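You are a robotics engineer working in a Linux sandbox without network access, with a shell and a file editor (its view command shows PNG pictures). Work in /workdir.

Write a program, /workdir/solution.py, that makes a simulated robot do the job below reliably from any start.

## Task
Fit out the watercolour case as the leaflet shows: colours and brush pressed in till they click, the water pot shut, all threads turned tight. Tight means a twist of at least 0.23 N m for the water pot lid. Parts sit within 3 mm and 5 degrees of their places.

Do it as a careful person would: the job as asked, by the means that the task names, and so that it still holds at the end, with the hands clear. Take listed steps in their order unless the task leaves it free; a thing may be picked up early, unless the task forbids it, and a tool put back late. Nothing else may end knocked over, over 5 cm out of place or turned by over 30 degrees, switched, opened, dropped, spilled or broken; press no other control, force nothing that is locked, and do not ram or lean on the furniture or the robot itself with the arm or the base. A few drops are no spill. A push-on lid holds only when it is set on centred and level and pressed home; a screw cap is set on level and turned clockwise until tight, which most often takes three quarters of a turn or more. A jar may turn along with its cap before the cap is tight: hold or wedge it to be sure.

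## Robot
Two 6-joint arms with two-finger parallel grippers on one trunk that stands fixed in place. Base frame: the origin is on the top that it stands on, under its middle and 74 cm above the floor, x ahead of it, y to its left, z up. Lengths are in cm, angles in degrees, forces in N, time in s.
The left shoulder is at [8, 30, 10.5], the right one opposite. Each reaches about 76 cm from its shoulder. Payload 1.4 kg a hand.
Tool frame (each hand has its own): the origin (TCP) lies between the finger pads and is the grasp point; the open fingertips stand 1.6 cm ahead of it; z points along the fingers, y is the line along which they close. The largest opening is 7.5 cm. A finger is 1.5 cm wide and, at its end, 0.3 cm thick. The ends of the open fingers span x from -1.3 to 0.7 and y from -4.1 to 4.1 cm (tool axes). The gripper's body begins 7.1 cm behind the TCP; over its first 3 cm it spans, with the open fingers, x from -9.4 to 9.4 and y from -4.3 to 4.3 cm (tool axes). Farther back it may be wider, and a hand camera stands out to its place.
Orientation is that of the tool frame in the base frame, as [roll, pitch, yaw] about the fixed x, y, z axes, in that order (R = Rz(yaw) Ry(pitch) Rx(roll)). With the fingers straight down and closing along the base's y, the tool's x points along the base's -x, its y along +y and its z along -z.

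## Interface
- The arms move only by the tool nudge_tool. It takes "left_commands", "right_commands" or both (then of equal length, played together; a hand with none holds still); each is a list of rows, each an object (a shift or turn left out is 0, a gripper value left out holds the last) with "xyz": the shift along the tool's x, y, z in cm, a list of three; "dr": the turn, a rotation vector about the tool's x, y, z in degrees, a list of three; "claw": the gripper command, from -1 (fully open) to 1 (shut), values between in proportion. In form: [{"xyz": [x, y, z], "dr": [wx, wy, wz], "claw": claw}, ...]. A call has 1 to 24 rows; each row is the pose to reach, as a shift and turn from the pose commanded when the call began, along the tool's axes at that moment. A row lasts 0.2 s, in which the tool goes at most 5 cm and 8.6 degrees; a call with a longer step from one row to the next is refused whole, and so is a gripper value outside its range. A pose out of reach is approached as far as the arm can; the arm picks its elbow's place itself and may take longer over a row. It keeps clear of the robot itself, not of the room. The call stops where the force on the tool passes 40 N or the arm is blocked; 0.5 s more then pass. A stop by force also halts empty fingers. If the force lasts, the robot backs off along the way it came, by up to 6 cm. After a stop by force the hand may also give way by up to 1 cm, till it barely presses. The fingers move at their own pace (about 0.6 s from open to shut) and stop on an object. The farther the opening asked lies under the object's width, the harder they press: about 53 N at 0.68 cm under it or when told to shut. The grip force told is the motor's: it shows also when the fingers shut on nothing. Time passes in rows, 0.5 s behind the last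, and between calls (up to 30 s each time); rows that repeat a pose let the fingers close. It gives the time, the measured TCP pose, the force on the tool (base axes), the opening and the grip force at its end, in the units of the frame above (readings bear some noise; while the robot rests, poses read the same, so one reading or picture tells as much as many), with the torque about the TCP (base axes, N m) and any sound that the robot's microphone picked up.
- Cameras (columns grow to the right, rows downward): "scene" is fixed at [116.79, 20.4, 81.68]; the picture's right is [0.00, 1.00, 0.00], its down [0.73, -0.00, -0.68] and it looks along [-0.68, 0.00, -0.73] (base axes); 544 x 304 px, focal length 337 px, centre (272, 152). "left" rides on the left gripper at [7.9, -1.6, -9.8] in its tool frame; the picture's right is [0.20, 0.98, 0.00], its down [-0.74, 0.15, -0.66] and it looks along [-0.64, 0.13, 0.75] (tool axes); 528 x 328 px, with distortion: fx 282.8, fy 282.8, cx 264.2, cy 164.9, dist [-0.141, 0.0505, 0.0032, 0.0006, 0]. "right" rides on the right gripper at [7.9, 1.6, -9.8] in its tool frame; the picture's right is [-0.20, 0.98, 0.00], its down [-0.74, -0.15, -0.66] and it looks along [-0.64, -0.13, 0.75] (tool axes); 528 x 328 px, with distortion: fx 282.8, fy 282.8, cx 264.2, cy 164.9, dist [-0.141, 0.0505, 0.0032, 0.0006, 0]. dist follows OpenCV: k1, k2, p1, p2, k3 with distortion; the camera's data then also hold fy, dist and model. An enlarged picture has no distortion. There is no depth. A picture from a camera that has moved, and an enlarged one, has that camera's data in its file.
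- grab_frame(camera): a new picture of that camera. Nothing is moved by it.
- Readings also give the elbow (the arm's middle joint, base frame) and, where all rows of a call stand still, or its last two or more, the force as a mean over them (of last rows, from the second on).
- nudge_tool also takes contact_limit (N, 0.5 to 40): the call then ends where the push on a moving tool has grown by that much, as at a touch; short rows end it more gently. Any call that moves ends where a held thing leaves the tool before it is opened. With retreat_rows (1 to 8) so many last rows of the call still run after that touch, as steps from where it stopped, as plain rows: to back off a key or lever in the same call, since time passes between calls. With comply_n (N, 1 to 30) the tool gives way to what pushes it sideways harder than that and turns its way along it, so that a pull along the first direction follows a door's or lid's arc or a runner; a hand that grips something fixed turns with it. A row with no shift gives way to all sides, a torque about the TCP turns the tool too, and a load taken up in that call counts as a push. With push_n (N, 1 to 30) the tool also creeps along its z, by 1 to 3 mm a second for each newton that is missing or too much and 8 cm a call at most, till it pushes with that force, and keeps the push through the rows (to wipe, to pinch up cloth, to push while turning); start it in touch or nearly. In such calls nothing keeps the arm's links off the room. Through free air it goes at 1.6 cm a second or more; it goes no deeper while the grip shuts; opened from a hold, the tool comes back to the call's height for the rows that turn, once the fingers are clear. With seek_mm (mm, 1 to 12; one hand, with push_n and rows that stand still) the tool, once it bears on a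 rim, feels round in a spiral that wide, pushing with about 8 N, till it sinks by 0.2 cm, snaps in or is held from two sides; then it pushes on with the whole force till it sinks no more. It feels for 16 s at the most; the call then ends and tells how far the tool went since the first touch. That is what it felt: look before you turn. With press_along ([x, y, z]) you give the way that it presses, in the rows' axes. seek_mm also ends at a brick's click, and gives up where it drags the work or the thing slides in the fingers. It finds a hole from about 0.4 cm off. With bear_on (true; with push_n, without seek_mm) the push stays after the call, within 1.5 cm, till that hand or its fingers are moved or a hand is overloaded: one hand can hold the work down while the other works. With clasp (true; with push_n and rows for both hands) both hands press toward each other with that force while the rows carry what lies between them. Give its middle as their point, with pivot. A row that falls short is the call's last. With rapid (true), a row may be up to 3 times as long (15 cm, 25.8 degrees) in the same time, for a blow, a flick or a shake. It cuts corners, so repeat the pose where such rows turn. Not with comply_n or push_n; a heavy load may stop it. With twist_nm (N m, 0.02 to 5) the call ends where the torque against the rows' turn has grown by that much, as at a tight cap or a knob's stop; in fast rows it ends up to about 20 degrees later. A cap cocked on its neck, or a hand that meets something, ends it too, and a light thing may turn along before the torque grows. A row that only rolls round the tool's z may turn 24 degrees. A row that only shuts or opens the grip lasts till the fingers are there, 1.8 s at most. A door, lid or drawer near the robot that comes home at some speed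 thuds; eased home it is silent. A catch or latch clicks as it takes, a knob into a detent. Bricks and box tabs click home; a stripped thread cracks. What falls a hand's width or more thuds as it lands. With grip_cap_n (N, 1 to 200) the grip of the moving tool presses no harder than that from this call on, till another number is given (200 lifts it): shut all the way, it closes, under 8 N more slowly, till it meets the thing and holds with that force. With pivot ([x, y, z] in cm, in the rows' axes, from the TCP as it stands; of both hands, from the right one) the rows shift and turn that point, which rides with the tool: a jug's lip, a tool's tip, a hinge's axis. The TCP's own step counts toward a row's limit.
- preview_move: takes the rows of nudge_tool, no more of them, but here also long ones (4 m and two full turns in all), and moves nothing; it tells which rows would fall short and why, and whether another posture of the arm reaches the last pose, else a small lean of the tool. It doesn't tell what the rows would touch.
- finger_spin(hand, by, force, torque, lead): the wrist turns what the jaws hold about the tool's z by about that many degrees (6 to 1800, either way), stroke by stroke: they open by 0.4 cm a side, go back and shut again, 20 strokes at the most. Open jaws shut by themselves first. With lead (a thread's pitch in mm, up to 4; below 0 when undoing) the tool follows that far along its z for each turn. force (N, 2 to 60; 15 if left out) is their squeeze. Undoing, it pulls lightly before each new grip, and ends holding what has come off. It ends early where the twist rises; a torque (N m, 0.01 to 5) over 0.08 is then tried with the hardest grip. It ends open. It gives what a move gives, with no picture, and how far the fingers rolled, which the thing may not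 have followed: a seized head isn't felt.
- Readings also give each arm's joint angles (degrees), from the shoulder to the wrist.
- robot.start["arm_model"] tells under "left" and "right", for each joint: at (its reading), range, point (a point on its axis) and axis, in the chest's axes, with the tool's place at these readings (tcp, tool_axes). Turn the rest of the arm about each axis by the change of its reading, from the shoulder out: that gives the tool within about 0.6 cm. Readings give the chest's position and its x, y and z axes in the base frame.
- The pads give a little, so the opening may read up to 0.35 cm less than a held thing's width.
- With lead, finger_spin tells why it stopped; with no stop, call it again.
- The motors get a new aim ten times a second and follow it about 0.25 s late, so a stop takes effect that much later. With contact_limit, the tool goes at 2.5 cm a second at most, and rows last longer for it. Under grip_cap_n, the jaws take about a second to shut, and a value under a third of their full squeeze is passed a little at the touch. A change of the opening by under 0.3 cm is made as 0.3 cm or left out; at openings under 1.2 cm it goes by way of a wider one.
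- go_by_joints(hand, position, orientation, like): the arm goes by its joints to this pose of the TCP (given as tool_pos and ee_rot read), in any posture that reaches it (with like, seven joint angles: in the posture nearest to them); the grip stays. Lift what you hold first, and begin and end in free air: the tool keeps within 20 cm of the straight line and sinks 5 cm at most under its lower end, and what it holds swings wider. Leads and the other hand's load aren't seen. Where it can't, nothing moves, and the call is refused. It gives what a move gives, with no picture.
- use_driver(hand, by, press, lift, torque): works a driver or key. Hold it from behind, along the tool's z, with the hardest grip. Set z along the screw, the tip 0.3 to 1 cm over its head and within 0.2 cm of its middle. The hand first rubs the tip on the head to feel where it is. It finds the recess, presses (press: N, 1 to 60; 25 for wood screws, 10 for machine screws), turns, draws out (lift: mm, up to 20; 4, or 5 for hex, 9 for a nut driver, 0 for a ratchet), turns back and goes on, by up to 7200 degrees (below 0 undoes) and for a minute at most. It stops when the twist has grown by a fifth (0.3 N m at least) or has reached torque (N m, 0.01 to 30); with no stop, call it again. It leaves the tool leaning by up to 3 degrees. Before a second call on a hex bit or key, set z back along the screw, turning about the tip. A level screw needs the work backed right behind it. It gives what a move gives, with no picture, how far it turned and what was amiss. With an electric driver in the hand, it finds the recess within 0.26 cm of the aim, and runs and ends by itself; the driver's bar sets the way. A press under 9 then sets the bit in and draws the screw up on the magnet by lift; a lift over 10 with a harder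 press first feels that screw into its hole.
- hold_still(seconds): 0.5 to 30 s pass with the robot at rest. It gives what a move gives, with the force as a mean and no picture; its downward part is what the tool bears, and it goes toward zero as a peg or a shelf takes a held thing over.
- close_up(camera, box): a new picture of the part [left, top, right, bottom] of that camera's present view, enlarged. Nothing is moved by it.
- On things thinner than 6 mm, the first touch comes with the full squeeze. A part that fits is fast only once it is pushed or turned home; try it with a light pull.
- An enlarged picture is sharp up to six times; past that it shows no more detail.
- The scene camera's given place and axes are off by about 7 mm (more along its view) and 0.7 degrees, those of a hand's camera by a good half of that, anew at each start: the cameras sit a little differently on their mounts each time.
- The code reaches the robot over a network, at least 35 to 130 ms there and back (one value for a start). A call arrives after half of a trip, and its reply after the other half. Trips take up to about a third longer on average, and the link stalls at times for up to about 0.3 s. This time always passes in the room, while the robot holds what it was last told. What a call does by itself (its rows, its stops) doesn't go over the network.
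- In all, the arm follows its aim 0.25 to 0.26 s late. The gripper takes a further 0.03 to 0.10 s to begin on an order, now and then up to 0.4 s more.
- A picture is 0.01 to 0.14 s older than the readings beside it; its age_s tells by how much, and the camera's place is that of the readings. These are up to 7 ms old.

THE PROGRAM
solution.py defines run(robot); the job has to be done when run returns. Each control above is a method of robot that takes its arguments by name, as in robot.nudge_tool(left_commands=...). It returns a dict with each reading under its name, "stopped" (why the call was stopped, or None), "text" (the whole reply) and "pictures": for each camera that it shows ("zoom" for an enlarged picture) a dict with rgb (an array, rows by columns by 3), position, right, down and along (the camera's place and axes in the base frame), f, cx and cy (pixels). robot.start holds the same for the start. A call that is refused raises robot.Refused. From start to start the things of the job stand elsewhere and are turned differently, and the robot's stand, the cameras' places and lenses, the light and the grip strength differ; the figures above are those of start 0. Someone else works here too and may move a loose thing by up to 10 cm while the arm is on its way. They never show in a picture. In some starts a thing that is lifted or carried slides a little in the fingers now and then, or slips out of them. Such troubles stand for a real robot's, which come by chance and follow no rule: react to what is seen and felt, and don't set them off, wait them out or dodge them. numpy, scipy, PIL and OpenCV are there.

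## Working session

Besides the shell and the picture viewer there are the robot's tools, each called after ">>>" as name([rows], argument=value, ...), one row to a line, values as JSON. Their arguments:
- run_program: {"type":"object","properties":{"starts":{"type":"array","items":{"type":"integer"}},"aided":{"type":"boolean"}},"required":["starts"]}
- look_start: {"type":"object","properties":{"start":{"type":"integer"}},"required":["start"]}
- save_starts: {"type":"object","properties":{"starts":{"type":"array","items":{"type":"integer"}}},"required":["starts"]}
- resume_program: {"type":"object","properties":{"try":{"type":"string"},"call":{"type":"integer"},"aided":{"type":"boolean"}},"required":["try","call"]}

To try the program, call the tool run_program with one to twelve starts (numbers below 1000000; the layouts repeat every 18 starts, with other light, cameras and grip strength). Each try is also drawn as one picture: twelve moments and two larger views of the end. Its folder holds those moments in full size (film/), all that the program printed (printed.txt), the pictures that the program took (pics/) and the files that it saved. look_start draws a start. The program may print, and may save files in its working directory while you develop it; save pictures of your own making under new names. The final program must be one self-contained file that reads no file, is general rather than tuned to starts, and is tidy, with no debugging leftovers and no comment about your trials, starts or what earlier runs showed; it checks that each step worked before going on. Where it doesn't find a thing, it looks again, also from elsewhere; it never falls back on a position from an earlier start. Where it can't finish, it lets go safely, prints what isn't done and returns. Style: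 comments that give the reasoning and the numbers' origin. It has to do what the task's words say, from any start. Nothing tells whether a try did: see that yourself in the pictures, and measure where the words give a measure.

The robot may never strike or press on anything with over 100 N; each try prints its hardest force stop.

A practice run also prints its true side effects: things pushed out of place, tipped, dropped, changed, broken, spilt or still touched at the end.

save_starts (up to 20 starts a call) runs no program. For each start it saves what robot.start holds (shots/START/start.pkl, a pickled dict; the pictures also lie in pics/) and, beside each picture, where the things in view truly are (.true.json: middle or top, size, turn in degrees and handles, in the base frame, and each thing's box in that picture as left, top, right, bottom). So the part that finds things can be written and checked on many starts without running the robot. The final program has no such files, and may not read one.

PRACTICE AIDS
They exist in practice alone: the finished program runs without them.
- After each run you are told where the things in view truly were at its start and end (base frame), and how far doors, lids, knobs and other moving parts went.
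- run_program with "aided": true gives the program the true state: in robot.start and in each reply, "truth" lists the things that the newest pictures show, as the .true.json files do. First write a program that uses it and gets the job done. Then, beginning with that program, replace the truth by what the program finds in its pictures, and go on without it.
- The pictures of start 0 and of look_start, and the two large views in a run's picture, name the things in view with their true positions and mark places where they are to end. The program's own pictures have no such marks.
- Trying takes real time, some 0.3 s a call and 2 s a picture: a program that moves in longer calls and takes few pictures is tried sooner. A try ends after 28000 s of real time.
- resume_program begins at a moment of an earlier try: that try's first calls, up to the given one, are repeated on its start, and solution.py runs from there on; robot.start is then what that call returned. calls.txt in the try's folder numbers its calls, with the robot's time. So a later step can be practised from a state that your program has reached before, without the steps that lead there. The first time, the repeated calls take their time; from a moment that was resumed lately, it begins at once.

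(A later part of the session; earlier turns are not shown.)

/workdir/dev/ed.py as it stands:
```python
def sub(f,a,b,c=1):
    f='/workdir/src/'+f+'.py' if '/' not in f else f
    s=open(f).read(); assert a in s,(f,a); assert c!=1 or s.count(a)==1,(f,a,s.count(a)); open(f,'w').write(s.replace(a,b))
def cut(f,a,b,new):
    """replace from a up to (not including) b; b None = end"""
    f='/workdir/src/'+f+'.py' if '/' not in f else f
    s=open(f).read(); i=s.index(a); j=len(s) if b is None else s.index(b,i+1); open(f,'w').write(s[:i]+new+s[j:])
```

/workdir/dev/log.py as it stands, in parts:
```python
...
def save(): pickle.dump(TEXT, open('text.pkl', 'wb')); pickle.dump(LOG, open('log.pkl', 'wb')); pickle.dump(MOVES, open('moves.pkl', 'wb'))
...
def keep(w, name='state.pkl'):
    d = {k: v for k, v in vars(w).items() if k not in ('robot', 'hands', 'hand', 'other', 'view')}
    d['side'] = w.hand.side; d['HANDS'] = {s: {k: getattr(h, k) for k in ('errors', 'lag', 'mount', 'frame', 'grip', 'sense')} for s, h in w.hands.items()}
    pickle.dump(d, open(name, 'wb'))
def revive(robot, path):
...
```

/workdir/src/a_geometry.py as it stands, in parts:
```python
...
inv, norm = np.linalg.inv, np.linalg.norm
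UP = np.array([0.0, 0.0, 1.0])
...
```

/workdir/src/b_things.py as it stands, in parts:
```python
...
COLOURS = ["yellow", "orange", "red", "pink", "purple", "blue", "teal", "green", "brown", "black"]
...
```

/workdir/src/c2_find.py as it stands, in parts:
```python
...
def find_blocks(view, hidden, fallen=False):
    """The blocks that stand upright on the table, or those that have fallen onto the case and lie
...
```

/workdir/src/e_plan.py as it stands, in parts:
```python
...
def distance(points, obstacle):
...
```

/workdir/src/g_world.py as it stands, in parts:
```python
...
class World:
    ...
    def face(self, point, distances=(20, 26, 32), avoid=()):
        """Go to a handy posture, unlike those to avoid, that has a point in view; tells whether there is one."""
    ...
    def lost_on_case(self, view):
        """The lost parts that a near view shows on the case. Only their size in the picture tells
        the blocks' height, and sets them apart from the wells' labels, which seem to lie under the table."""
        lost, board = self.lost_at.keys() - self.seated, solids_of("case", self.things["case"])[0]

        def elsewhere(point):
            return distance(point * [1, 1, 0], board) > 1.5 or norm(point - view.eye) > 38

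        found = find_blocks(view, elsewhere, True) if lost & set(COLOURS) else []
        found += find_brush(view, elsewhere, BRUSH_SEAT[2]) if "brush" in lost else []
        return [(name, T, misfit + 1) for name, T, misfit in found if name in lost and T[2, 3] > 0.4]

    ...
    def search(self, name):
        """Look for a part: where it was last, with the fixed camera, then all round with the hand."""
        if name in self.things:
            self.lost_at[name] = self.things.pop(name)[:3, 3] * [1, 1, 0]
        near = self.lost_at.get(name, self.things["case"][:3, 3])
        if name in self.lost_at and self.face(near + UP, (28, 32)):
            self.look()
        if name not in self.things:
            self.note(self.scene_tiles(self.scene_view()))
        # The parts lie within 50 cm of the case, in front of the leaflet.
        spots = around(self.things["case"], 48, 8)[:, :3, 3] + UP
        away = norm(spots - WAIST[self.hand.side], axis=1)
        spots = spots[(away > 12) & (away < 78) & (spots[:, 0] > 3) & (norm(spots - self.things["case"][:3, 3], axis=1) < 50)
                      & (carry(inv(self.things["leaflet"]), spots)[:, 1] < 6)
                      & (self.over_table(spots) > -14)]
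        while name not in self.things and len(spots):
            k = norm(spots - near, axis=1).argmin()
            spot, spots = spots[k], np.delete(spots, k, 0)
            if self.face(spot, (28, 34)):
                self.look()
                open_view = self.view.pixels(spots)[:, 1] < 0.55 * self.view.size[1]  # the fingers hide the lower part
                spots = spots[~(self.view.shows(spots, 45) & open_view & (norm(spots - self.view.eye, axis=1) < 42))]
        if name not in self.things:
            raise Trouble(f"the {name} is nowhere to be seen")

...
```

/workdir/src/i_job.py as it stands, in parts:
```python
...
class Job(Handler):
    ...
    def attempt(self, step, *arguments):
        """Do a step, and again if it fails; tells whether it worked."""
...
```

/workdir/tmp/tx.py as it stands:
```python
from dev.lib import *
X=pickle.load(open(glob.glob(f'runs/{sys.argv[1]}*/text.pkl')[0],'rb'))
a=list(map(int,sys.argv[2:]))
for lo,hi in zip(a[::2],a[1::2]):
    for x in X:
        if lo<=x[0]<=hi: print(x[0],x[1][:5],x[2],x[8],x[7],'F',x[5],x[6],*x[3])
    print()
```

```bash
cd /workdir && cat src/e_plan.py src/f_hand.py; cat dev/log.py; cat dev/e20.py
```

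```text
# ======================================================================================
# Keeping clear: the robot keeps its arms off itself, but not off the room.
# ======================================================================================

CAMERA_IN_TOOL = {side: np.array([7.85, 1.6 * sign, -9.75]) for side, sign in MIRROR.items()}
# Balls (x, thickness, z, radius) along the two edges of a finger, from pictures of the hand: it
# is a flat triangle, straight on the camera's side and spreading to x = -9.4 on the other.
FINGER = np.array([[0.45, 0.15, 1.3, 0.2], [0.45, 0.25, 0.3, 0.3], [0.4, 0.35, -0.8, 0.4],
                   [0.3, 0.55, -2.2, 0.6], [0.0, 0.9, -4.0, 1.0], [-0.3, 1.2, -6.0, 1.3],
                   [-0.3, 0.15, 1.3, 0.2], [-0.9, 0.25, 0.3, 0.3], [-1.5, 0.35, -0.8, 0.4],
                   [-2.4, 0.55, -2.2, 0.6], [-4.2, 0.9, -4.0, 1.0], [-6.0, 1.2, -5.8, 1.3],
                   [-8.2, 1.2, -6.5, 1.3]])
RAIL = np.array([[x, y, -8.5, 1.4] for x in (-7.5, -4, -0.5) for y in (-2.9, 2.9)])
MOTOR = np.array([[-4.4, 0, z, 3.2] for z in (-11, -14, -17, -20)])
# The robot's own fixed parts: the mast between the arms, and each arm's column and foot plate.
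MAST = solid(pose(), (0, 0, 10), (0, 0, 10), 5.5)
COLUMNS = {side: [solid(pose(), (*at[:2], 7), (0, 0, 7), 6.0),
                  solid(pose(), (*at[:2], 1), (*FOOT_PLATE / 2, 1))] for side, at in WAIST.items()}


def hand_balls(side, opening):
    """Balls in the tool frame that cover a hand; the twelve at the fingers' ends come first."""
    fingers = np.concatenate([(FINGER + [0, opening / 2, 0, 0]) * [1, s, 1, 1] for s in (1, -1)])
    fingers = fingers[np.argsort(fingers[:, 2] < -1, kind="stable")]
    camera = CAMERA_IN_TOOL[side]
    stalk = [[*(camera + k * (np.array([-2, 0, -13]) - camera)), r]
             for k, r in ((0, 1.6), (0.35, 1.0), (0.65, 1.0))]
    return np.concatenate([fingers, RAIL, MOTOR, stalk])


def arm_balls(base, q, balls):
    """Centres and radii of the hand's balls, then of nine along the arm, in the base frame."""
    shoulder, elbow, wrist, T = links(base, q)
    along = [elbow + k * (wrist - elbow) for k in (1, 0.8, 0.6, 0.4, 0.2, 0)]
    along += [shoulder + k * (elbow - shoulder) for k in (0.8, 0.6, 0.4)]
    return (np.concatenate([carry(T, balls[:, :3]), np.stack(along, -2)], -2),
            np.r_[balls[:, 3], 4.2, 4, 4, 4.5, 5, 5, 4, 4, 4])


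def distance(points, obstacle):
    to_box, half, radius, margin = obstacle
    d = np.abs(carry(to_box, points)) - half
    across = np.hypot(np.maximum(d[..., 0], 0), np.maximum(d[..., 1], 0)) - radius
    across += np.minimum(np.maximum(d[..., 0], d[..., 1]), 0)
    return (np.hypot(np.maximum(across, 0), np.maximum(d[..., 2], 0))
            + np.minimum(np.maximum(across, d[..., 2]), 0) - margin)


class Space:
    """What one arm, with a given opening and load, has to keep clear of."""

    def __init__(self, hand, opening, obstacles, other, load=None):
        self.side, self.base, self.obstacles = hand.side, hand.base, obstacles
        self.other_arm = other and arm_balls(other.base, other.q, hand_balls(other.side, other.opening))
        self.balls = hand_balls(hand.side, opening)
        self.fine = 12  # the balls that do the work, and so may come close
        if load is not None:
            self.balls, self.fine = np.concatenate([load, self.balls]), 12 + len(load)

    def gaps(self, q):
        """For each posture, the clearance of the fingertips with the load, and of the rest."""
        q = np.atleast_2d(q)
        result = np.full((2, len(q)), -99.0)
        valid = np.flatnonzero(leeway(q) >= 0)
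        for part in np.array_split(valid, len(valid) // 500 + 1) if len(valid) else ():
            points, radii = arm_balls(self.base, q[part], self.balls)
            gap = points[..., 2].copy()
            for obstacle in self.obstacles + [MAST]:
                gap = np.minimum(gap, distance(points, obstacle))
            for side, column in COLUMNS.items():
                n = len(self.balls) if side == self.side else len(radii)
                for obstacle in column:
                    gap[:, :n] = np.minimum(gap[:, :n], distance(points[:, :n], obstacle))
            # Its own upper arm is in the way of the hand when the arm is folded.
            n = len(self.balls)
            own = norm(points[:, :n, None] - points[:, None, -3:], axis=-1).min(-1) - 3.5
            gap[:, :n] = np.minimum(gap[:, :n], own)
            if self.other_arm and norm(points[:, ::4, None] - self.other_arm[0][::3], axis=-1).min() < 30:
                centres, sizes = self.other_arm
                gap = np.minimum(gap, (norm(points[:, :, None] - centres, axis=-1) - sizes).min(-1))
            gap -= radii
            result[:, part] = gap[:, :self.fine].min(1), gap[:, self.fine:].min(1)
        return result

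    def gap(self, q):
        return self.gaps(q).min(0)

    def dense(self, corners):
        """A way through these postures, in steps of 3 degrees at the most."""
        way = [corners[0][None]]
        for a, b in zip(corners, corners[1:]):
            way.append(np.linspace(a, b, int(np.abs(b - a).max() / 3) + 2)[1:])
        return np.concatenate(way)

    def route(self, start, goal, margin):
        """A way between two postures that keeps the margin. Where an end of it lies closer to
        something than that, the way has to draw off from there steadily."""
        ends = np.array([start, goal])
        tips, end_gaps = forward(self.base, ends)[:, :3, 3], self.gaps(ends)

        def clear(way):
            away = norm(forward(self.base, way)[:, None, :3, 3] - tips, axis=-1)
            need = (end_gaps[:, None] - 0.3 + 0.15 * away).min(-1)
            return (self.gaps(way) >= np.minimum(need, margin)).all()

        straight = self.dense([start, goal])
        arch = np.sin(np.linspace(0, np.pi, len(straight)))[:, None] ** 0.7 * UP
        for height in (0, 2, 4, 7, 11):
            way = inverse(self.base, shifted(forward(self.base, straight), height * arch))
            way = straight if height == 0 else self.dense(way) if way[:, 2].min() > min(*ends[:, 2], 45) - 1 else None
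            if way is not None and clear(way):
                return way
        # Else two trees of postures grow toward each other. They stay between the waist angles
        # of the ends, give or take 12 degrees, and fold the arm rather than stretch it, since
        # furniture beside the table is not known.
        low = np.maximum(np.minimum(*ends) - [12, 50, 30, 60, 30, 60], LOWEST + 4)
        high = np.minimum(np.maximum(*ends) + [12, 5, 40, 30, 30, 60], HIGHEST - 4)
        rng = np.random.default_rng(0)
        trees, weight = ([[start]], [[goal]]), np.array([1, 1, 1, 0.6, 0.5, 0.3])

        def grow(tree, toward, step):
            branch = tree[norm((np.array([b[-1] for b in tree]) - toward) * weight, axis=1).argmin()]
            move = toward - branch[-1]
            new = branch[-1] + move * min(1, step / max(norm(move * weight), 1e-6))
            if clear(self.dense([branch[-1], new])):
                tree.append(branch + [new])
                return True
            return False

        for turn in range(1500):
            one, other = trees[turn % 2], trees[1 - turn % 2]
            if grow(one, rng.uniform(low, high), rng.uniform(8, 30)) and grow(other, one[-1][-1], 999):
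                corners, way = trees[0][-1] + trees[1][-1][-2::-1], [start]
                while len(corners) > 1:
                    far = next(k for k in range(len(corners) - 1, 0, -1)
                               if k == 1 or clear(self.dense([corners[0], corners[k]])))
                    corners = corners[far:]
                    way.append(corners[0])
                return self.dense(way)
        raise Trouble("no clear way for the arm")


# ======================================================================================
# Moving a hand. The joints stop short of their aim by their friction, and the motors' readings
# are off by some degrees; both are learnt while the program runs.
# ======================================================================================

def plain(values):
    return [float(v) for v in values]


# What sets the true arm apart from its readings, with the likely values and their spreads: each
# joint's zero, the sag of four joints under gravity, each joint's play, the camera's mount (shift
# and turn), and the stand (height, roll, pitch). The waist's zero only turns the whole map.
ZERO, SAG, PLAY, MOUNT, STAND = (slice(a, b) for a, b in itertools.pairwise((0, 6, 10, 16, 22, 25)))
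LIKELY = np.r_[[0] * 6, [0.3] * 4, -0.14, -0.06, -0.02, -0.11, -0.14, -0.1, [0] * 9]
SPREAD = np.r_[0, [2.5] * 5, [0.6] * 4, [0.1] * 6, [0.35] * 3, [0.5] * 3, 0.4, 0.7, 0.7]
HOME = np.array([0.0, 25, 75, 80, 0, 0])  # the posture that the arms start in
STIFFNESS = np.radians([80, 80, 80, 10, 10, 10])  # N m for a degree of each joint, from touches


def gravity_levers(q):
    """The weight's torque on shoulder, elbow, wrist pitch and wrist yaw, scaled to about 1."""
    shoulder, elbow, wrist, T = links(pose(), q)
    hand, out = carry(T, [-4.4, 0, -11]), heading(q[..., 0])
    s, e, w, h = ((p * out).sum(-1) for p in (shoulder, elbow, wrist, hand))
    return np.stack([(h + 0.7 * w + 1.2 * e - 2.9 * s) / 100, (h + 0.7 * w - 1.7 * e) / 50, (h - w) / 12,
                     ((hand - wrist) * np.cross(UP, out)).sum(-1) / 6], -1)


def joint_errors(errors, read, sense):
    """True less read joint angles; sense tells which way each joint has moved last."""
    result = errors[ZERO] + errors[PLAY] * sense + 0 * read
    result[..., 1:5] += errors[SAG] * gravity_levers(read)
    return result


def true_base(errors, side):
    """Where the arm with these errors has to stand for its TCP to be read right in the home
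    posture, as it is on this robot."""
    height, roll, pitch = errors[STAND]
    base = pose(p=WAIST[side]) @ twist([0, 0, height, roll, pitch, 0])
    off = forward(base, HOME + joint_errors(errors, HOME, 0)) - forward(pose(p=WAIST[side]), HOME)
    return shifted(base, -off[:3, 3] * [1, 1, 0])


class Link:
    """The robot's controls. Any reply may bring sounds, and brings the readings of both hands."""

    def __init__(self, robot):
        self.robot, self.start, self.heard, self.hands = robot, robot.start, [], []

    def __getattr__(self, control):
        def call(**arguments):
            try:
                reply = getattr(self.robot, control)(**arguments)
            except self.robot.Refused as refusal:
                raise Trouble(f"the robot refused: {refusal}")
            self.heard += [line for line in reply["text"].splitlines() if line.startswith("heard")]
            for hand in self.hands:
                if hand.side + "_joint angles" in reply:
                    hand.take(reply)
            return reply
        return call


class Hand:
    def __init__(self, robot, side):
        self.robot, self.side = robot, side
        self.errors, self.nominal = LIKELY.copy(), pose(p=WAIST[side])
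        self.frame = np.eye(4)  # from this arm's map to the one in use
        # How far each joint trails its aim when it has moved up, and down.
        self.lag = np.array([[0.4, 1.05, 0.9, 1.3, 1.1, 0.95], [0.4, 1.4, 1.2, 1.3, 1.1, 0.95]])
        self.aim, self.read, self.sense = None, None, np.zeros(6)
        self.take(robot.start)
        robot.hands.append(self)
        self.mount = inv(self.read_pose) @ View(robot.start["pictures"][side]).T
        self.grip = 1 - self.opening / 3.75

    def take(self, reply):
        """Note the readings of a reply."""
        self.reply, before = reply, self.read
        turn = Rotation.from_euler("xyz", reply[self.side + "_ee_rot"], degrees=True).as_matrix()
        self.read_pose = pose(turn, reply[self.side + "_tool_pos"])
        j, s = reply[self.side + "_joint angles"], MIRROR[self.side]
        self.read = np.array([s * j[0], j[1], j[3], j[4], s * (j[5] - 90), s * j[6]])
        fine = inverse(self.nominal, self.read_pose)  # the pose is told with more digits
        if np.abs(fine - self.read).max() < 0.2:
            self.read = fine
        if before is not None:
            self.sense = np.clip(self.sense + (self.read - before) / 0.12, -1, 1)
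        self.opening = reply[self.side + "_gripper_width"]

    @property
    def base(self):
        return self.frame @ true_base(self.errors, self.side)

    @property
    def q(self):
        """The true joint angles."""
        return self.read + joint_errors(self.errors, self.read, self.sense)

    @property
    def pose(self):
        return forward(self.base, self.q)

    def camera(self, errors, read, sense):
        true = read + joint_errors(errors, read, sense)
        return forward(self.frame @ true_base(errors, self.side), true) @ self.mount @ twist(errors[MOUNT])

    def fit(self, sights, split):
        """The errors with which these sights of the case (readings, senses, its pose in the camera's
        frame) agree best, if it was moved before the one numbered split. Gives the misfit, split,
        the errors, and the case's first and last pose."""
        read, sense, seen = (np.array(column) for column in zip(*sights))
        ends = (self.camera(self.errors, read, sense) @ seen)[[0, -1]]
        ends, count = level(ends[:, 0, 3], ends[:, 1, 3], 0, yaw_of(ends)), len(LIKELY)

        def unpack(x):
            dx, dy, turn = x[count:].reshape(2, 3).T
            cases = (ends @ level(dx, dy, 0, turn))[(np.arange(len(sights)) >= split).astype(int)]
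            return LIKELY + SPREAD * x[:count], cases

        def misses(x):
            errors, cases = unpack(x)
            off = untwist(inv(cases) @ self.camera(errors, read, sense) @ seen)
            return np.r_[x[:count], x[count:] / 100, (off / [0.1, 0.1, 0.1, 0.25, 0.25, 0.25]).ravel()]  # a picture's scatter

        result = least_squares(misses, np.zeros(count + 6), loss="soft_l1")
        errors, cases = unpack(result.x)
        return result.cost + 8 * (split > 0), split, errors, cases[0], cases[-1]

    def look(self):
        """A picture, with the camera's true pose."""
        view = View(self.robot.grab_frame(camera=self.side)["pictures"][self.side])
        view.T = self.camera(self.errors, self.read, self.sense)
        return view

    def anchor(self):
        """Rows count from the commanded pose, which can't be read: set it to a known one."""
        T = self.read_pose
        angles = Rotation.from_matrix(T[:3, :3]).as_euler("xyz", degrees=True)
        self.robot.go_by_joints(hand=self.side, position=plain(T[:3, 3]), orientation=plain(angles),
                                like=plain(self.reply[self.side + "_joint angles"]))
        self.aim = T

    def command(self, aims, **options):
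        """Command the motors to these angles in turn; tells why it stopped, if it did."""
        if self.aim is None:
            self.anchor()
        poses, way = forward(self.nominal, np.clip(aims, LOWEST + 0.3, HIGHEST - 0.3)), []
        for a, b in zip([self.aim, *poses], poses):
            step = untwist(inv(a) @ b)
            count = int(max(norm(step[:3]) / 4.9, norm(step[3:]) / 8.4)) + 1  # a row's limits
            way += list(between(a, b, np.arange(1, count + 1) / count))
        for k in range(0, len(way), 24):
            part = way[k:k + 24]
            rows = [{"xyz": plain(s[:3]), "dr": plain(s[3:]), "claw": float(np.clip(self.grip, -1, 1))}
                    for s in untwist(inv(self.aim) @ np.array(part))]
            stopped = self.robot.nudge_tool(**{self.side + "_commands": rows}, **options)["stopped"]
            self.aim = None if stopped else part[-1]
            if stopped:
                return stopped
        return None

    @property
    def aims(self):
        """The angles that the motors are commanded to."""
        if self.aim is None:
            self.anchor()
        aims = inverse(self.nominal, self.aim)
        return self.read if np.isnan(aims).any() else aims

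    def lags(self, q):
        """The same in this posture: the shoulder's friction grows with the weight that it bears."""
        return self.lag * [1, 0.3 + 1.17 * abs(gravity_levers(q)[0]), 1, 1, 1, 1]

    def follow(self, way, pace=1.0, press=0.0, **options):
        """Move through these true postures, each joint led by its lag and its play; with press,
        bear down with that force (N) on the way."""
        way = np.concatenate([self.q[None], np.atleast_2d(way)])
        poses = forward(self.base, way)
        steps = untwist(inv(poses[:-1]) @ poses[1:])
        rows = np.max([norm(steps[:, :3], axis=1) / 3.6, norm(steps[:, 3:], axis=1) / 6.5, np.abs(np.diff(way, axis=0)).max(1) / 8], axis=0)
        # The real joints differ from the model's by the base's shift, most of all at a stretch. If that
        # difference changes by over 0.7 degrees a row, the hand strays from its readings by centimetres.
        drift = np.nan_to_num(np.abs(np.diff(inverse(self.nominal, poses) - way, axis=0)), nan=1.5).max(1)
        rows = np.r_[0, np.cumsum(np.maximum(rows / pace, drift / 0.4) + 1e-6)]
        marks = np.linspace(0, rows[-1], int(rows[-1]) + 2)[1:]
        at, sense, moved, aims = self.q, self.sense, np.zeros(6, bool), []
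        for q in np.stack([np.interp(marks, rows, joint) for joint in way.T], -1):
            moves = np.abs(q - at) > 0.08
            sense, at, moved = np.where(moves, np.sign(q - at), sense), np.where(moves, q, at), moved | moves
            wanted = q - joint_errors(self.errors, q - joint_errors(self.errors, q, sense), sense)
            # A joint that is to stay is aimed at the middle of its friction, where it won't creep.
            up, down = self.lags(q)
            aims.append(wanted + np.where(moved, np.where(sense > 0, up, -down), (up - down) / 2))
            if press:
                aims[-1] += self.strain(q, -press * UP)
        stopped = self.command(np.array(aims + aims[-1:]), **options)
        self.sense = np.where(moved, sense, self.sense)
        self.miss = np.where(moved, wanted - self.read, 0)
        return stopped

    def learn(self):
        """After a move through free air, take in by how much the joints missed. Near its own body
        and at full stretch the robot departs from the command and takes long to come to rest; that
        says nothing about friction, and the commanded pose is then unknown."""
        if np.abs(self.miss).max() > 1.6:
            self.robot.hold_still(seconds=2)
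            self.aim = None
        elif 35 < self.read[2] < 130:
            miss = 0.5 * np.clip(self.miss, -0.5, 0.5)
            self.lag = np.clip(self.lag + [miss * (self.sense > 0), -miss * (self.sense < 0)], 0.1, 2.5)

    def room(self, Q):
        """How far postures are from the joints' ends, and from an elbow so straight that it is unsteady."""
        real = inverse(self.nominal, forward(self.base, Q))
        return np.minimum(leeway(Q), np.nan_to_num(np.minimum(Q, real)[..., 2]) - 22)

    def reaches(self, poses):
        """Whether the robot would let the tool go through these poses."""
        Q = inverse(self.base, poses)
        aims = forward(self.nominal, Q - joint_errors(self.errors, Q, 0))
        if self.aim is None:
            self.anchor()
        rows = [{"xyz": plain(s[:3]), "dr": plain(s[3:])} for s in untwist(inv(self.aim) @ aims)]
        return "every row is in reach" in self.robot.preview_move(**{self.side + "_commands": rows})["text"]

    def line(self, goal):
        """The postures on the TCP's straight way to a pose."""
        step = untwist(inv(self.pose) @ goal)
        count = int(max(norm(step[:3]), norm(step[3:]) / 3)) + 1
        way = inverse(self.base, between(self.pose, goal, np.arange(1, count + 1) / count))
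        if leeway(way).min() < 0:
            raise Trouble("the way leaves the arm's reach")
        return way

    def move(self, goal, pace=0.5):
        """Go straight to a pose, through free air."""
        if self.follow(self.line(goal), pace):
            raise Trouble("the hand met something: " + self.reply["stopped"])
        self.learn()

    def settle(self, goal, within=0.1):
        """The same, and again until the TCP is that near; tells how near it got. A joint that sticks
        may then jump by a degree or two, so each further try asks for less."""
        for slack in (1, 1, 1.3, 2, 3, 3):
            self.move(goal)
            if norm(self.pose[:3, 3] - goal[:3, 3]) < slack * within:
                break
        return norm(self.pose[:3, 3] - goal[:3, 3])

    def strain(self, q, forces):
        """A joint is a spring: how far past its place it is to be aimed for a force (N, base axes)."""
        return np.degrees(forces @ jacobian(self.base, q)[:3]) / 100 / STIFFNESS

    def bear(self, forces):
        """With the tool on something, exert these forces in turn, over and above the joints' friction."""
        beyond = self.strain(self.q, np.array(forces))
        return self.command(self.read + beyond + np.clip(beyond / 0.3, -1, 1) * self.lags(self.q).mean(0))

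    def relax(self):
        """Stop pressing."""
        self.command(self.read + (self.lag[:1] - self.lag[1:]) / 2)

    def set_opening(self, opening, **options):
        self.grip = 1 - opening / 3.75
        self.command([self.aims], **options)


import pickle, time, traceback
np.set_printoptions(precision=2, suppress=True, linewidth=170)
import sys
TEXT = []; LOG = []; MOVES = []; TAG = ['']; W = []
def save(): pickle.dump(TEXT, open('text.pkl', 'wb')); pickle.dump(LOG, open('log.pkl', 'wb')); pickle.dump(MOVES, open('moves.pkl', 'wb'))
def pack(v): return dict(rgb=v.rgb.astype(np.uint8),right=v.T[:3,0],down=v.T[:3,1],along=v.T[:3,2],position=v.eye,f=v.f[0],fy=v.f[1],cx=v.centre[0]+.5,cy=v.centre[1]+.5,dist=v.dist)
_look = Hand.look
def _logged(self):
    v = _look(self); w = W and W[0]
    LOG.append(('pic', pack(v), self.pose, self.opening, TAG[0], dict(w.things) if W else None, W and w.in_hand, W and set(w.seated), W and w.held, self.reply['t'], LAST[0])); return v
Hand.look = _logged
LAST = [None]; CALLS = [0]
_ga = Link.__getattr__
def _getattr(self, control):
    f = _ga(self, control)
    def call(**k):
        CALLS[0] += 1
        r = f(**k)
        if 'truth' in r: LAST[0] = r['truth']
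        s = W[0].hand.side if W else 'left'
        TEXT.append((CALLS[0], control, r.get('t'), [l for l in r['text'].splitlines() if l.startswith('heard')], r.get(s + '_tool_pos'), r.get(s + '_wrist_force'), r.get(s + '_gripper_width'), W and W[0].hand.pose[:3, 3], sys._getframe(2).f_code.co_name))
        if r['stopped']: print('  STOP', CALLS[0], r.get('t'), r['stopped'])
        for l in r['text'].splitlines():
            if l.startswith('heard') and 'snap' not in l: print('  ', CALLS[0], r.get('t'), l)
        return r
    return call
Link.__getattr__ = _getattr
_follow = Hand.follow
def _lfollow(self, way, pace=1.0, press=0.0, **k):
    before = self.read; sense0 = self.sense; r = _follow(self, way, pace, press, **k)
    import sys
    if self.aim is not None: MOVES.append(dict(side=self.side, before=before, read=self.read, aims=self.aims, miss=self.miss, sense=self.sense, sense0=sense0, pace=pace, press=press, by=sys._getframe(1).f_code.co_name, t=self.reply['t'], lag=self.lag.copy(), held=W and W[0].held))
    return r
Hand.follow = _lfollow
def keep(w, name='state.pkl'):
    d = {k: v for k, v in vars(w).items() if k not in ('robot', 'hands', 'hand', 'other', 'view')}
    d['side'] = w.hand.side; d['HANDS'] = {s: {k: getattr(h, k) for k in ('errors', 'lag', 'mount', 'frame', 'grip', 'sense')} for s, h in w.hands.items()}
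    pickle.dump(d, open(name, 'wb'))
def revive(robot, path):
    r = robot.hold_still(seconds=0.5)
    robot.start = {**r, 'pictures': {s: robot.grab_frame(camera=s)['pictures'][s] for s in MIRROR}}
    w = Job(robot); d = pickle.load(open(path, 'rb')); side = d.pop('side')
    w.hand, w.other = sorted(w.hands.values(), key=lambda h: h.side != side)
    for s, v in d.pop('HANDS').items(): vars(w.hands[s]).update(v)
    vars(w).update(d)
    for n in LOOSE: w.doubts.setdefault(n, 2)
    return w
_init = Job.__init__
def _linit(self, robot): _init(self, robot); W[:] = [self]
Job.__init__ = _linit
def traced(cls, name, show=lambda *a, **k: ''):
    f = getattr(cls, name)
    def g(self, *a, **k):
        print(' .', CALLS[0], name, show(self, *a, **k), end=''); return f(self, *a, **k)
    g.__name__ = name; setattr(cls, name, g)
traced(Job, 'search', lambda s, n: n); traced(Job, 'drag', lambda s, n, T, d: '%s %s t%.0f %s' % (n, s.things[n][:2, 3].round(), tilt_of(T), d[:2].round())); traced(Job, 'set_down', lambda s, n: s.held); traced(Job, 'press_on_top'); traced(Job, 'put_aside', lambda s, n, a: n); traced(Job, 'ease_leaflet_back'); traced(Job, 'look_at_case'); traced(Job, 'tighten')
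traced(Job, 'pick', lambda s, n, G, w: 'r%.0f t%.0f' % (norm(s.things[n][:2, 3] - WAIST[s.hand.side][:2]), tilt_of(s.things[n] @ G)))
_see_load = Job.see_load
def _lsee(self, view):
    a = self.in_hand; _see_load(self, view); d = untwist(self.in_hand @ inv(a)); d[:3] = self.in_hand[:3, 3] - a[:3, 3]
    if norm(d[:3]) > 0.3 or norm(d[3:]) > 3.5: print('  . slid', CALLS[0], self.held, d)
Job.see_load = _lsee
_attempt = Job.attempt
def _lattempt(self, step, *a):
    TAG[0] = a[0] if a else step.__name__
    keep(self, 'state_%04d.pkl' % CALLS[0]); t0 = time.process_time()
    print('\n==' if not a else ' ==', CALLS[0], '%.0f' % self.hand.reply['t'], *(a or [step.__name__]), end='')
    return _attempt(self, step, *a)
Job.attempt = _lattempt
_run = run
def run(robot):
    try: _run(robot)
    finally: keep(W[0]); save(); print('calls', CALLS[0], 'cpu %.0f' % time.process_time())
def DEBUG(w, tag):
    if isinstance(tag, Exception):
        if not isinstance(tag, Trouble): print(''.join(traceback.format_exception(tag)[-4:]))
    else: print('', ','.join('%.2f' % x for x in tag[1:]), end='')

# drops blocks on purpose while they are carried, and lets the job recover
DROP = [None]; RNG = np.random.default_rng(int(open('/workdir/tmp/seed').read()) if False else 1)
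_travel = Job.travel
def _dtravel(self, q, margin=2.0):
    if not (self.held and DROP[0]): return _travel(self, q, margin)
    hand = self.hand; way = self.space().route(hand.q, q, margin); DROP[0] -= 1
    if len(way) < 6: way = self.space().dense([hand.q, q + [RNG.choice([-14, 14]), 0, 0, 0, 0, 0]])
    k = max(int(len(way) * RNG.uniform(0.3, 1)), 3); real = self.robot.robot
    class Proxy:
        Refused = real.Refused
        def __getattr__(s, n):
            if n != 'nudge_tool': return getattr(real, n)
            def f(**a):
                rows = a[hand.side + '_commands']
                if len(rows) < 24:
                    for r in rows[-3:]: r['claw'] = 1 - (hand.opening + 0.7) / 3.75
                return real.nudge_tool(**a)
            return f
    self.robot.robot = Proxy(); hand.follow(way[:k]); self.robot.robot = real
    hand.set_opening(0); at = hand.pose[:3, 3]
    self.robot.hold_still(seconds=1); v = self.scene_view()
    B = [x for x in LAST[0] if x['name'] == 'watercolour block']; taken = [self.things[n][:2, 3] for n in COLOURS if n in self.things]
    B.sort(key=lambda x: -min(min(norm(np.array(x['centre'][:2]) - p) for p in taken), 2) + 0.05 * norm(np.array(x['centre'][:2]) - at[:2]))
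    print('\n  DROP', CALLS[0], self.held, at.round(1), '->', B[0]['centre'], 'tilt', B[0]['tilt'], end='')
    raise Trouble('dropped')
Job.travel = _dtravel
def run(robot):
    w = revive(robot, '/workdir/runs/041_start54/state_0199.pkl')
    try:
        for name in ('black', 'green', 'teal', 'brown'):
            DROP[0] = 3
            w.attempt(w.click_in, name)
    finally: keep(w); save()
```

```bash
cd /workdir && cat > tmp/e.py <<'EOF'
import sys; sys.path.insert(0,'dev')
from ed import *
sub('g_world', '''        """The lost parts that a near view shows on the case. Only their size in the picture tells
        the blocks' height, and sets them apart from the wells' labels, which seem to lie under the table."""''',
'''        """The lost parts that a view shows on the case. Only their size in a near picture tells the
        blocks' height, and sets them apart from the wells' labels, which seem to lie under the table."""''')
sub('g_world', '''            return distance(point * [1, 1, 0], board) > 1.5 or norm(point - view.eye) > 38

        found = find_blocks(view, elsewhere, True) if lost & set(COLOURS) else []
''', '''            return distance(point * [1, 1, 0], board) > 1.5

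        found = find_blocks(view, lambda p: elsewhere(p) or norm(p - view.eye) > 38, True) if lost & set(COLOURS) else []
''')
sub('g_world', '''        if name in self.lost_at and self.face(near + UP, (28, 32)):
''', '''        far = 44 if name == "brush" else 33  # the whole of it has to be in the picture
        if name in self.lost_at and self.face(near + UP, (far - 5, far)):
''')
sub('g_world', '''            if self.face(spot, (28, 34)):
''', '''            if self.face(spot, (far - 5, far)):
''')
sub('g_world', '''(norm(spots - self.view.eye, axis=1) < 42))]''', '''(norm(spots - self.view.eye, axis=1) < far + 9))]''')
EOF
./py tmp/e.py; ./mk dev/log.py; ls runs/045_start84 | head -40; cat runs/045_start84/printed.txt | cut -c1-400 | tail -20
```

```text
calls.txt
film
film.png
log.pkl
moves.pkl
pics
printed.txt
solution.py
state.pkl
state_0000.pkl
state_0055.pkl
state_0089.pkl
state_0159.pkl
state_0189.pkl
state_0213.pkl
state_0240.pkl
state_0268.pkl
state_0317.pkl
state_0358.pkl
state_0384.pkl
state_0450.pkl
state_0726.pkl
state_1035.pkl
state_1068.pkl
state_1177.pkl
state_1208.pkl
text.pkl

== 0 0 survey . 35 search purple == 55 57 purple . 55 pick r21 t10 == 89 93 pink . 89 drag pink [70. 51.] t48 [-12.  -2.] . 98 pick r56 t30 . 101 search pink . 103 pick r61 t40 . 115 set_down pink  . slid 118 pink [-0.32 -0.02 -0.23  0.    0.    0.  ]
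 . 122 pick r28 t5 == 159 182 red . 159 pick r16 t5 . 162 pick r10 t20 . 165 pick r9 t25 == 189 216 orange . 189 pick r24 t5 == 213 243 yellow . 213 pick r32 t0 == 240 280 black . 240 pick r38 t15 == 268 311 brown . 268 drag brown [71. 41.] t42 [-9. -8.] . 276 pick r55 t30 . 279 pick r58 t35 == 317 374 green . 317 pick r27 t10 == 358 416 teal . 358 pick r39 t10 == 384 445 blue . 384 drag blue [80.
click_in: the brush doesn't click
 . 508 pick r48 t25 . 512 search brush . 544 search brushclick_in: the brush is nowhere to be seen
 . 605 search brushclick_in: the brush is nowhere to be seen
 . 668 search brushclick_in: the brush is nowhere to be seen
 == 726 892 brush . 726 search brushclick_in: the brush is nowhere to be seen
 . 786 search brushclick_in: the brush is nowhere to be seen
 . 844 search brush . 879 search brushclick_in: the brush is nowhere to be seen
 . 936 search brush . 971 search brushclick_in: the brush is nowhere to be seen

== 1035 1272 ready_other_hand . 1065 look_at_case 
== 1068 1349 shut_pot . 1068 pick r58 t35 . 1079 set_down pot . 1086 drag lid [67. 57.] t48 [-11.  -5.] . 1094 pick r54 t25 . 1097 search lid . 1099 pick r62 t40 . 1111 set_down lid . 1119 pick r31 t0  . slid 1129 lid [ 0.05 -0.02 -0.01  0.    5.    0.  ]
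 . 1162 tighten   . slid 1165 shut pot [-0.34 -0.02  0.01  0.    0.    0.  ]
 0.06 0.12 0.25 0.28 0.40
== 1177 1534 seat_pot . 1177 set_down shut pot . 1185 pick r31 t20 0.84,-0.02,-0.04,-0.21
== 1208 1571 clear_offNot in place: brush
calls 1209 cpu 88
```

```bash
cd /workdir && cat > dev/e21.py <<'EOF'

def run(robot):
    w = revive(robot, '/workdir/runs/045_start84/state_0450.pkl')
    try:
        w.attempt(w.click_in, 'brush')
        w.attempt(w.clear_off)
    finally: keep(w); save()
EOF
./mk dev/log.py dev/e21.py; sed -n 448,452p runs/045_start84/calls.txt | cut -c1-150
```

```text
448 544.4 s nudge_tool
449 545.4 s nudge_tool
450 546.8 s nudge_tool
451 552.3 s nudge_tool
452 553.7 s nudge_tool
```

>>> resume_program(try="045_start84", call=450, aided=true)

```text
start 84: the program ran to its end; ended at 601 s after 48 calls; force stops 0; side effects: none; picture: runs/046_start84/film.png
truly, at the start (base frame, cm): watercolour case middle [49.1, 33.9, 1.5], turned 70.0 degrees; water pot middle [56.2, 57.6, 2.2], turned 36.0 degrees; watercolour block middle [35.4, 16.2, 0.8], turned 56.0 degrees; watercolour block middle [20.7, 11.4, 0.8], turned 53.0 degrees; watercolour block middle [70.4, 50.8, 0.8], turned 31.0 degrees; watercolour block middle [80.2, 47.3, 0.8], turned 78.0 degrees; watercolour block middle [40.6, 12.9, 0.8], turned 20.0 degrees; watercolour block middle [31.5, 22.7, 0.8], turned 57.0 degrees; watercolour block middle [70.8, 41.1, 0.8], turned 43.0 degrees; watercolour block middle [30.1, 1.1, 0.8], turned -6.0 degrees; water pot lid middle [66.5, 56.9, 0.7], turned -145.0 degrees; travel brush middle [40.8, 51.4, 1.8], turned 57.0 degrees; brush rest middle [40.4, 50.9, 0.9], turned 57.0 degrees; watercolour leaflet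 middle [29.4, 66.7, 13.3], turned 49.0 degrees
truly, at the end (base frame, cm): watercolour case middle [49.1, 33.9, 1.5], turned 70.0 degrees; water pot middle [56.2, 57.6, 2.2], turned 36.0 degrees; watercolour block middle [41.1, 25.2, 1.9], turned -110.0 degrees; watercolour block middle [42.5, 28.9, 1.9], turned 69.0 degrees; watercolour block middle [43.9, 32.5, 1.9], turned -110.0 degrees; watercolour block middle [45.2, 36.2, 1.9], turned 70.0 degrees; watercolour block middle [46.6, 39.8, 1.9], turned 70.0 degrees; watercolour block middle [46.0, 23.4, 1.9], turned 69.0 degrees; watercolour block middle [47.4, 27.1, 1.9], turned 70.0 degrees; watercolour block middle [48.7, 30.7, 1.9], turned 70.0 degrees; watercolour block middle [50.1, 34.4, 1.9], turned 70.0 degrees; watercolour block middle [51.5, 38.0, 1.9], turned 70.0 degrees; water pot lid middle [66.5, 56.9, 0.7], turned -145.0 degrees; travel brush middle [54.3, 31.8, 2.7], turned 70.0 degrees; brush rest middle [40.4, 50.9, 0.9], turned 57.0 degrees; watercolour leaflet middle [29.4, 66.7, 13.3], turned 49.0 degrees
truly, parts that move: etching press drive gear turns from 0 (shut) to 360 (open) degrees: 0 at the start, 0 to 0 on the way, 0 at the end
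 == 0 548 brush . 0 pick r40 t25
== 44 598 clear_off
```

```bash
cd /workdir && ./py tmp/tx.py 046_start84 20 46 | cut -c1-150; ./mk dev/log.py
```

```text
20 nudge 572.3 follow [54.05 30.75  5.2 ] F [9.8, -0.1, 1.6] 1.04
21 grab_ None _logged [54.05 30.75  5.2 ] F None None
22 nudge 573.5 follow [53.76 30.64  5.05] F [-2.7, 0.0, -1.8] 1.04
23 nudge 574.6 follow [53.61 30.49  5.02] F [-10.3, 0.8, -2.9] 1.04
24 nudge 575.6 follow [53.8  30.59  5.3 ] F [-4.0, 2.0, -2.7] 1.04
25 nudge 576.6 follow [53.97 30.48  5.46] F [-5.7, 0.5, -0.7] 1.04
26 nudge 577.6 follow [53.77 30.5   5.11] F [-1.6, 0.6, 1.0] 1.04
27 nudge 578.7 follow [53.9  30.64  5.4 ] F [0.7, -0.1, -2.2] 1.04
28 grab_ None _logged [53.9  30.64  5.4 ] F None None
29 nudge 580.3 follow [53.72 30.51  3.76] F [2.0, -0.9, 4.6] 1.04
30 nudge 582.4 bear [53.62 30.52  3.61] F [-1.1, -0.6, 7.8] 1.04
31 nudge 583.4 bear [53.6  30.49  3.51] F [0.9, 1.0, 11.8] 1.04
32 nudge 584.4 bear [53.59 30.47  3.43] F [2.3, -0.2, 19.2] 1.04
33 nudge 585.4 bear [53.27 30.48  3.11] F [0.7, 0.1, 23.9] 1.04
34 nudge 586.6 relax [53.67 30.46  3.62] F [0.2, -0.4, 1.9] 1.04
35 nudge 587.7 follow [54.11 30.86  4.56] F [-8.7, -0.3, -0.8] 1.04
36 nudge 588.7 follow [54.17 30.8   4.46] F [-7.9, 0.8, -0.9] 1.04
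37 nudge 589.8 follow [54.05 30.84  4.82] F [8.5, -1.0, 0.8] 1.04
38 nudge 590.9 follow [54.15 30.88  4.78] F [-6.9, -0.2, -0.9] 1.04
39 nudge 591.9 follow [53.78 30.93  4.38] F [2.2, 0.3, 2.0] 1.04
40 nudge 592.9 follow [53.99 30.93  3.84] F [0.0, 0.1, 2.3] 1.04
41 nudge 594.1 bear [53.83 30.88  3.55] F [-1.0, -0.6, 13.9] 1.04 heard: snap
42 nudge 595.2 relax [53.88 30.84  3.68] F [-5.4, 0.1, -2.3] 1.04
43 nudge 596.6 set_opening [53.9  30.84  3.7 ] F [-0.2, -0.6, 0.5] 1.92
44 nudge 598.0 follow [53.74 30.84  7.16] F [-11.0, 1.9, -3.7] 1.92
45 nudge 601.3 follow [20.98 38.79 17.99] F [2.3, -0.6, 2.2] 1.92
```

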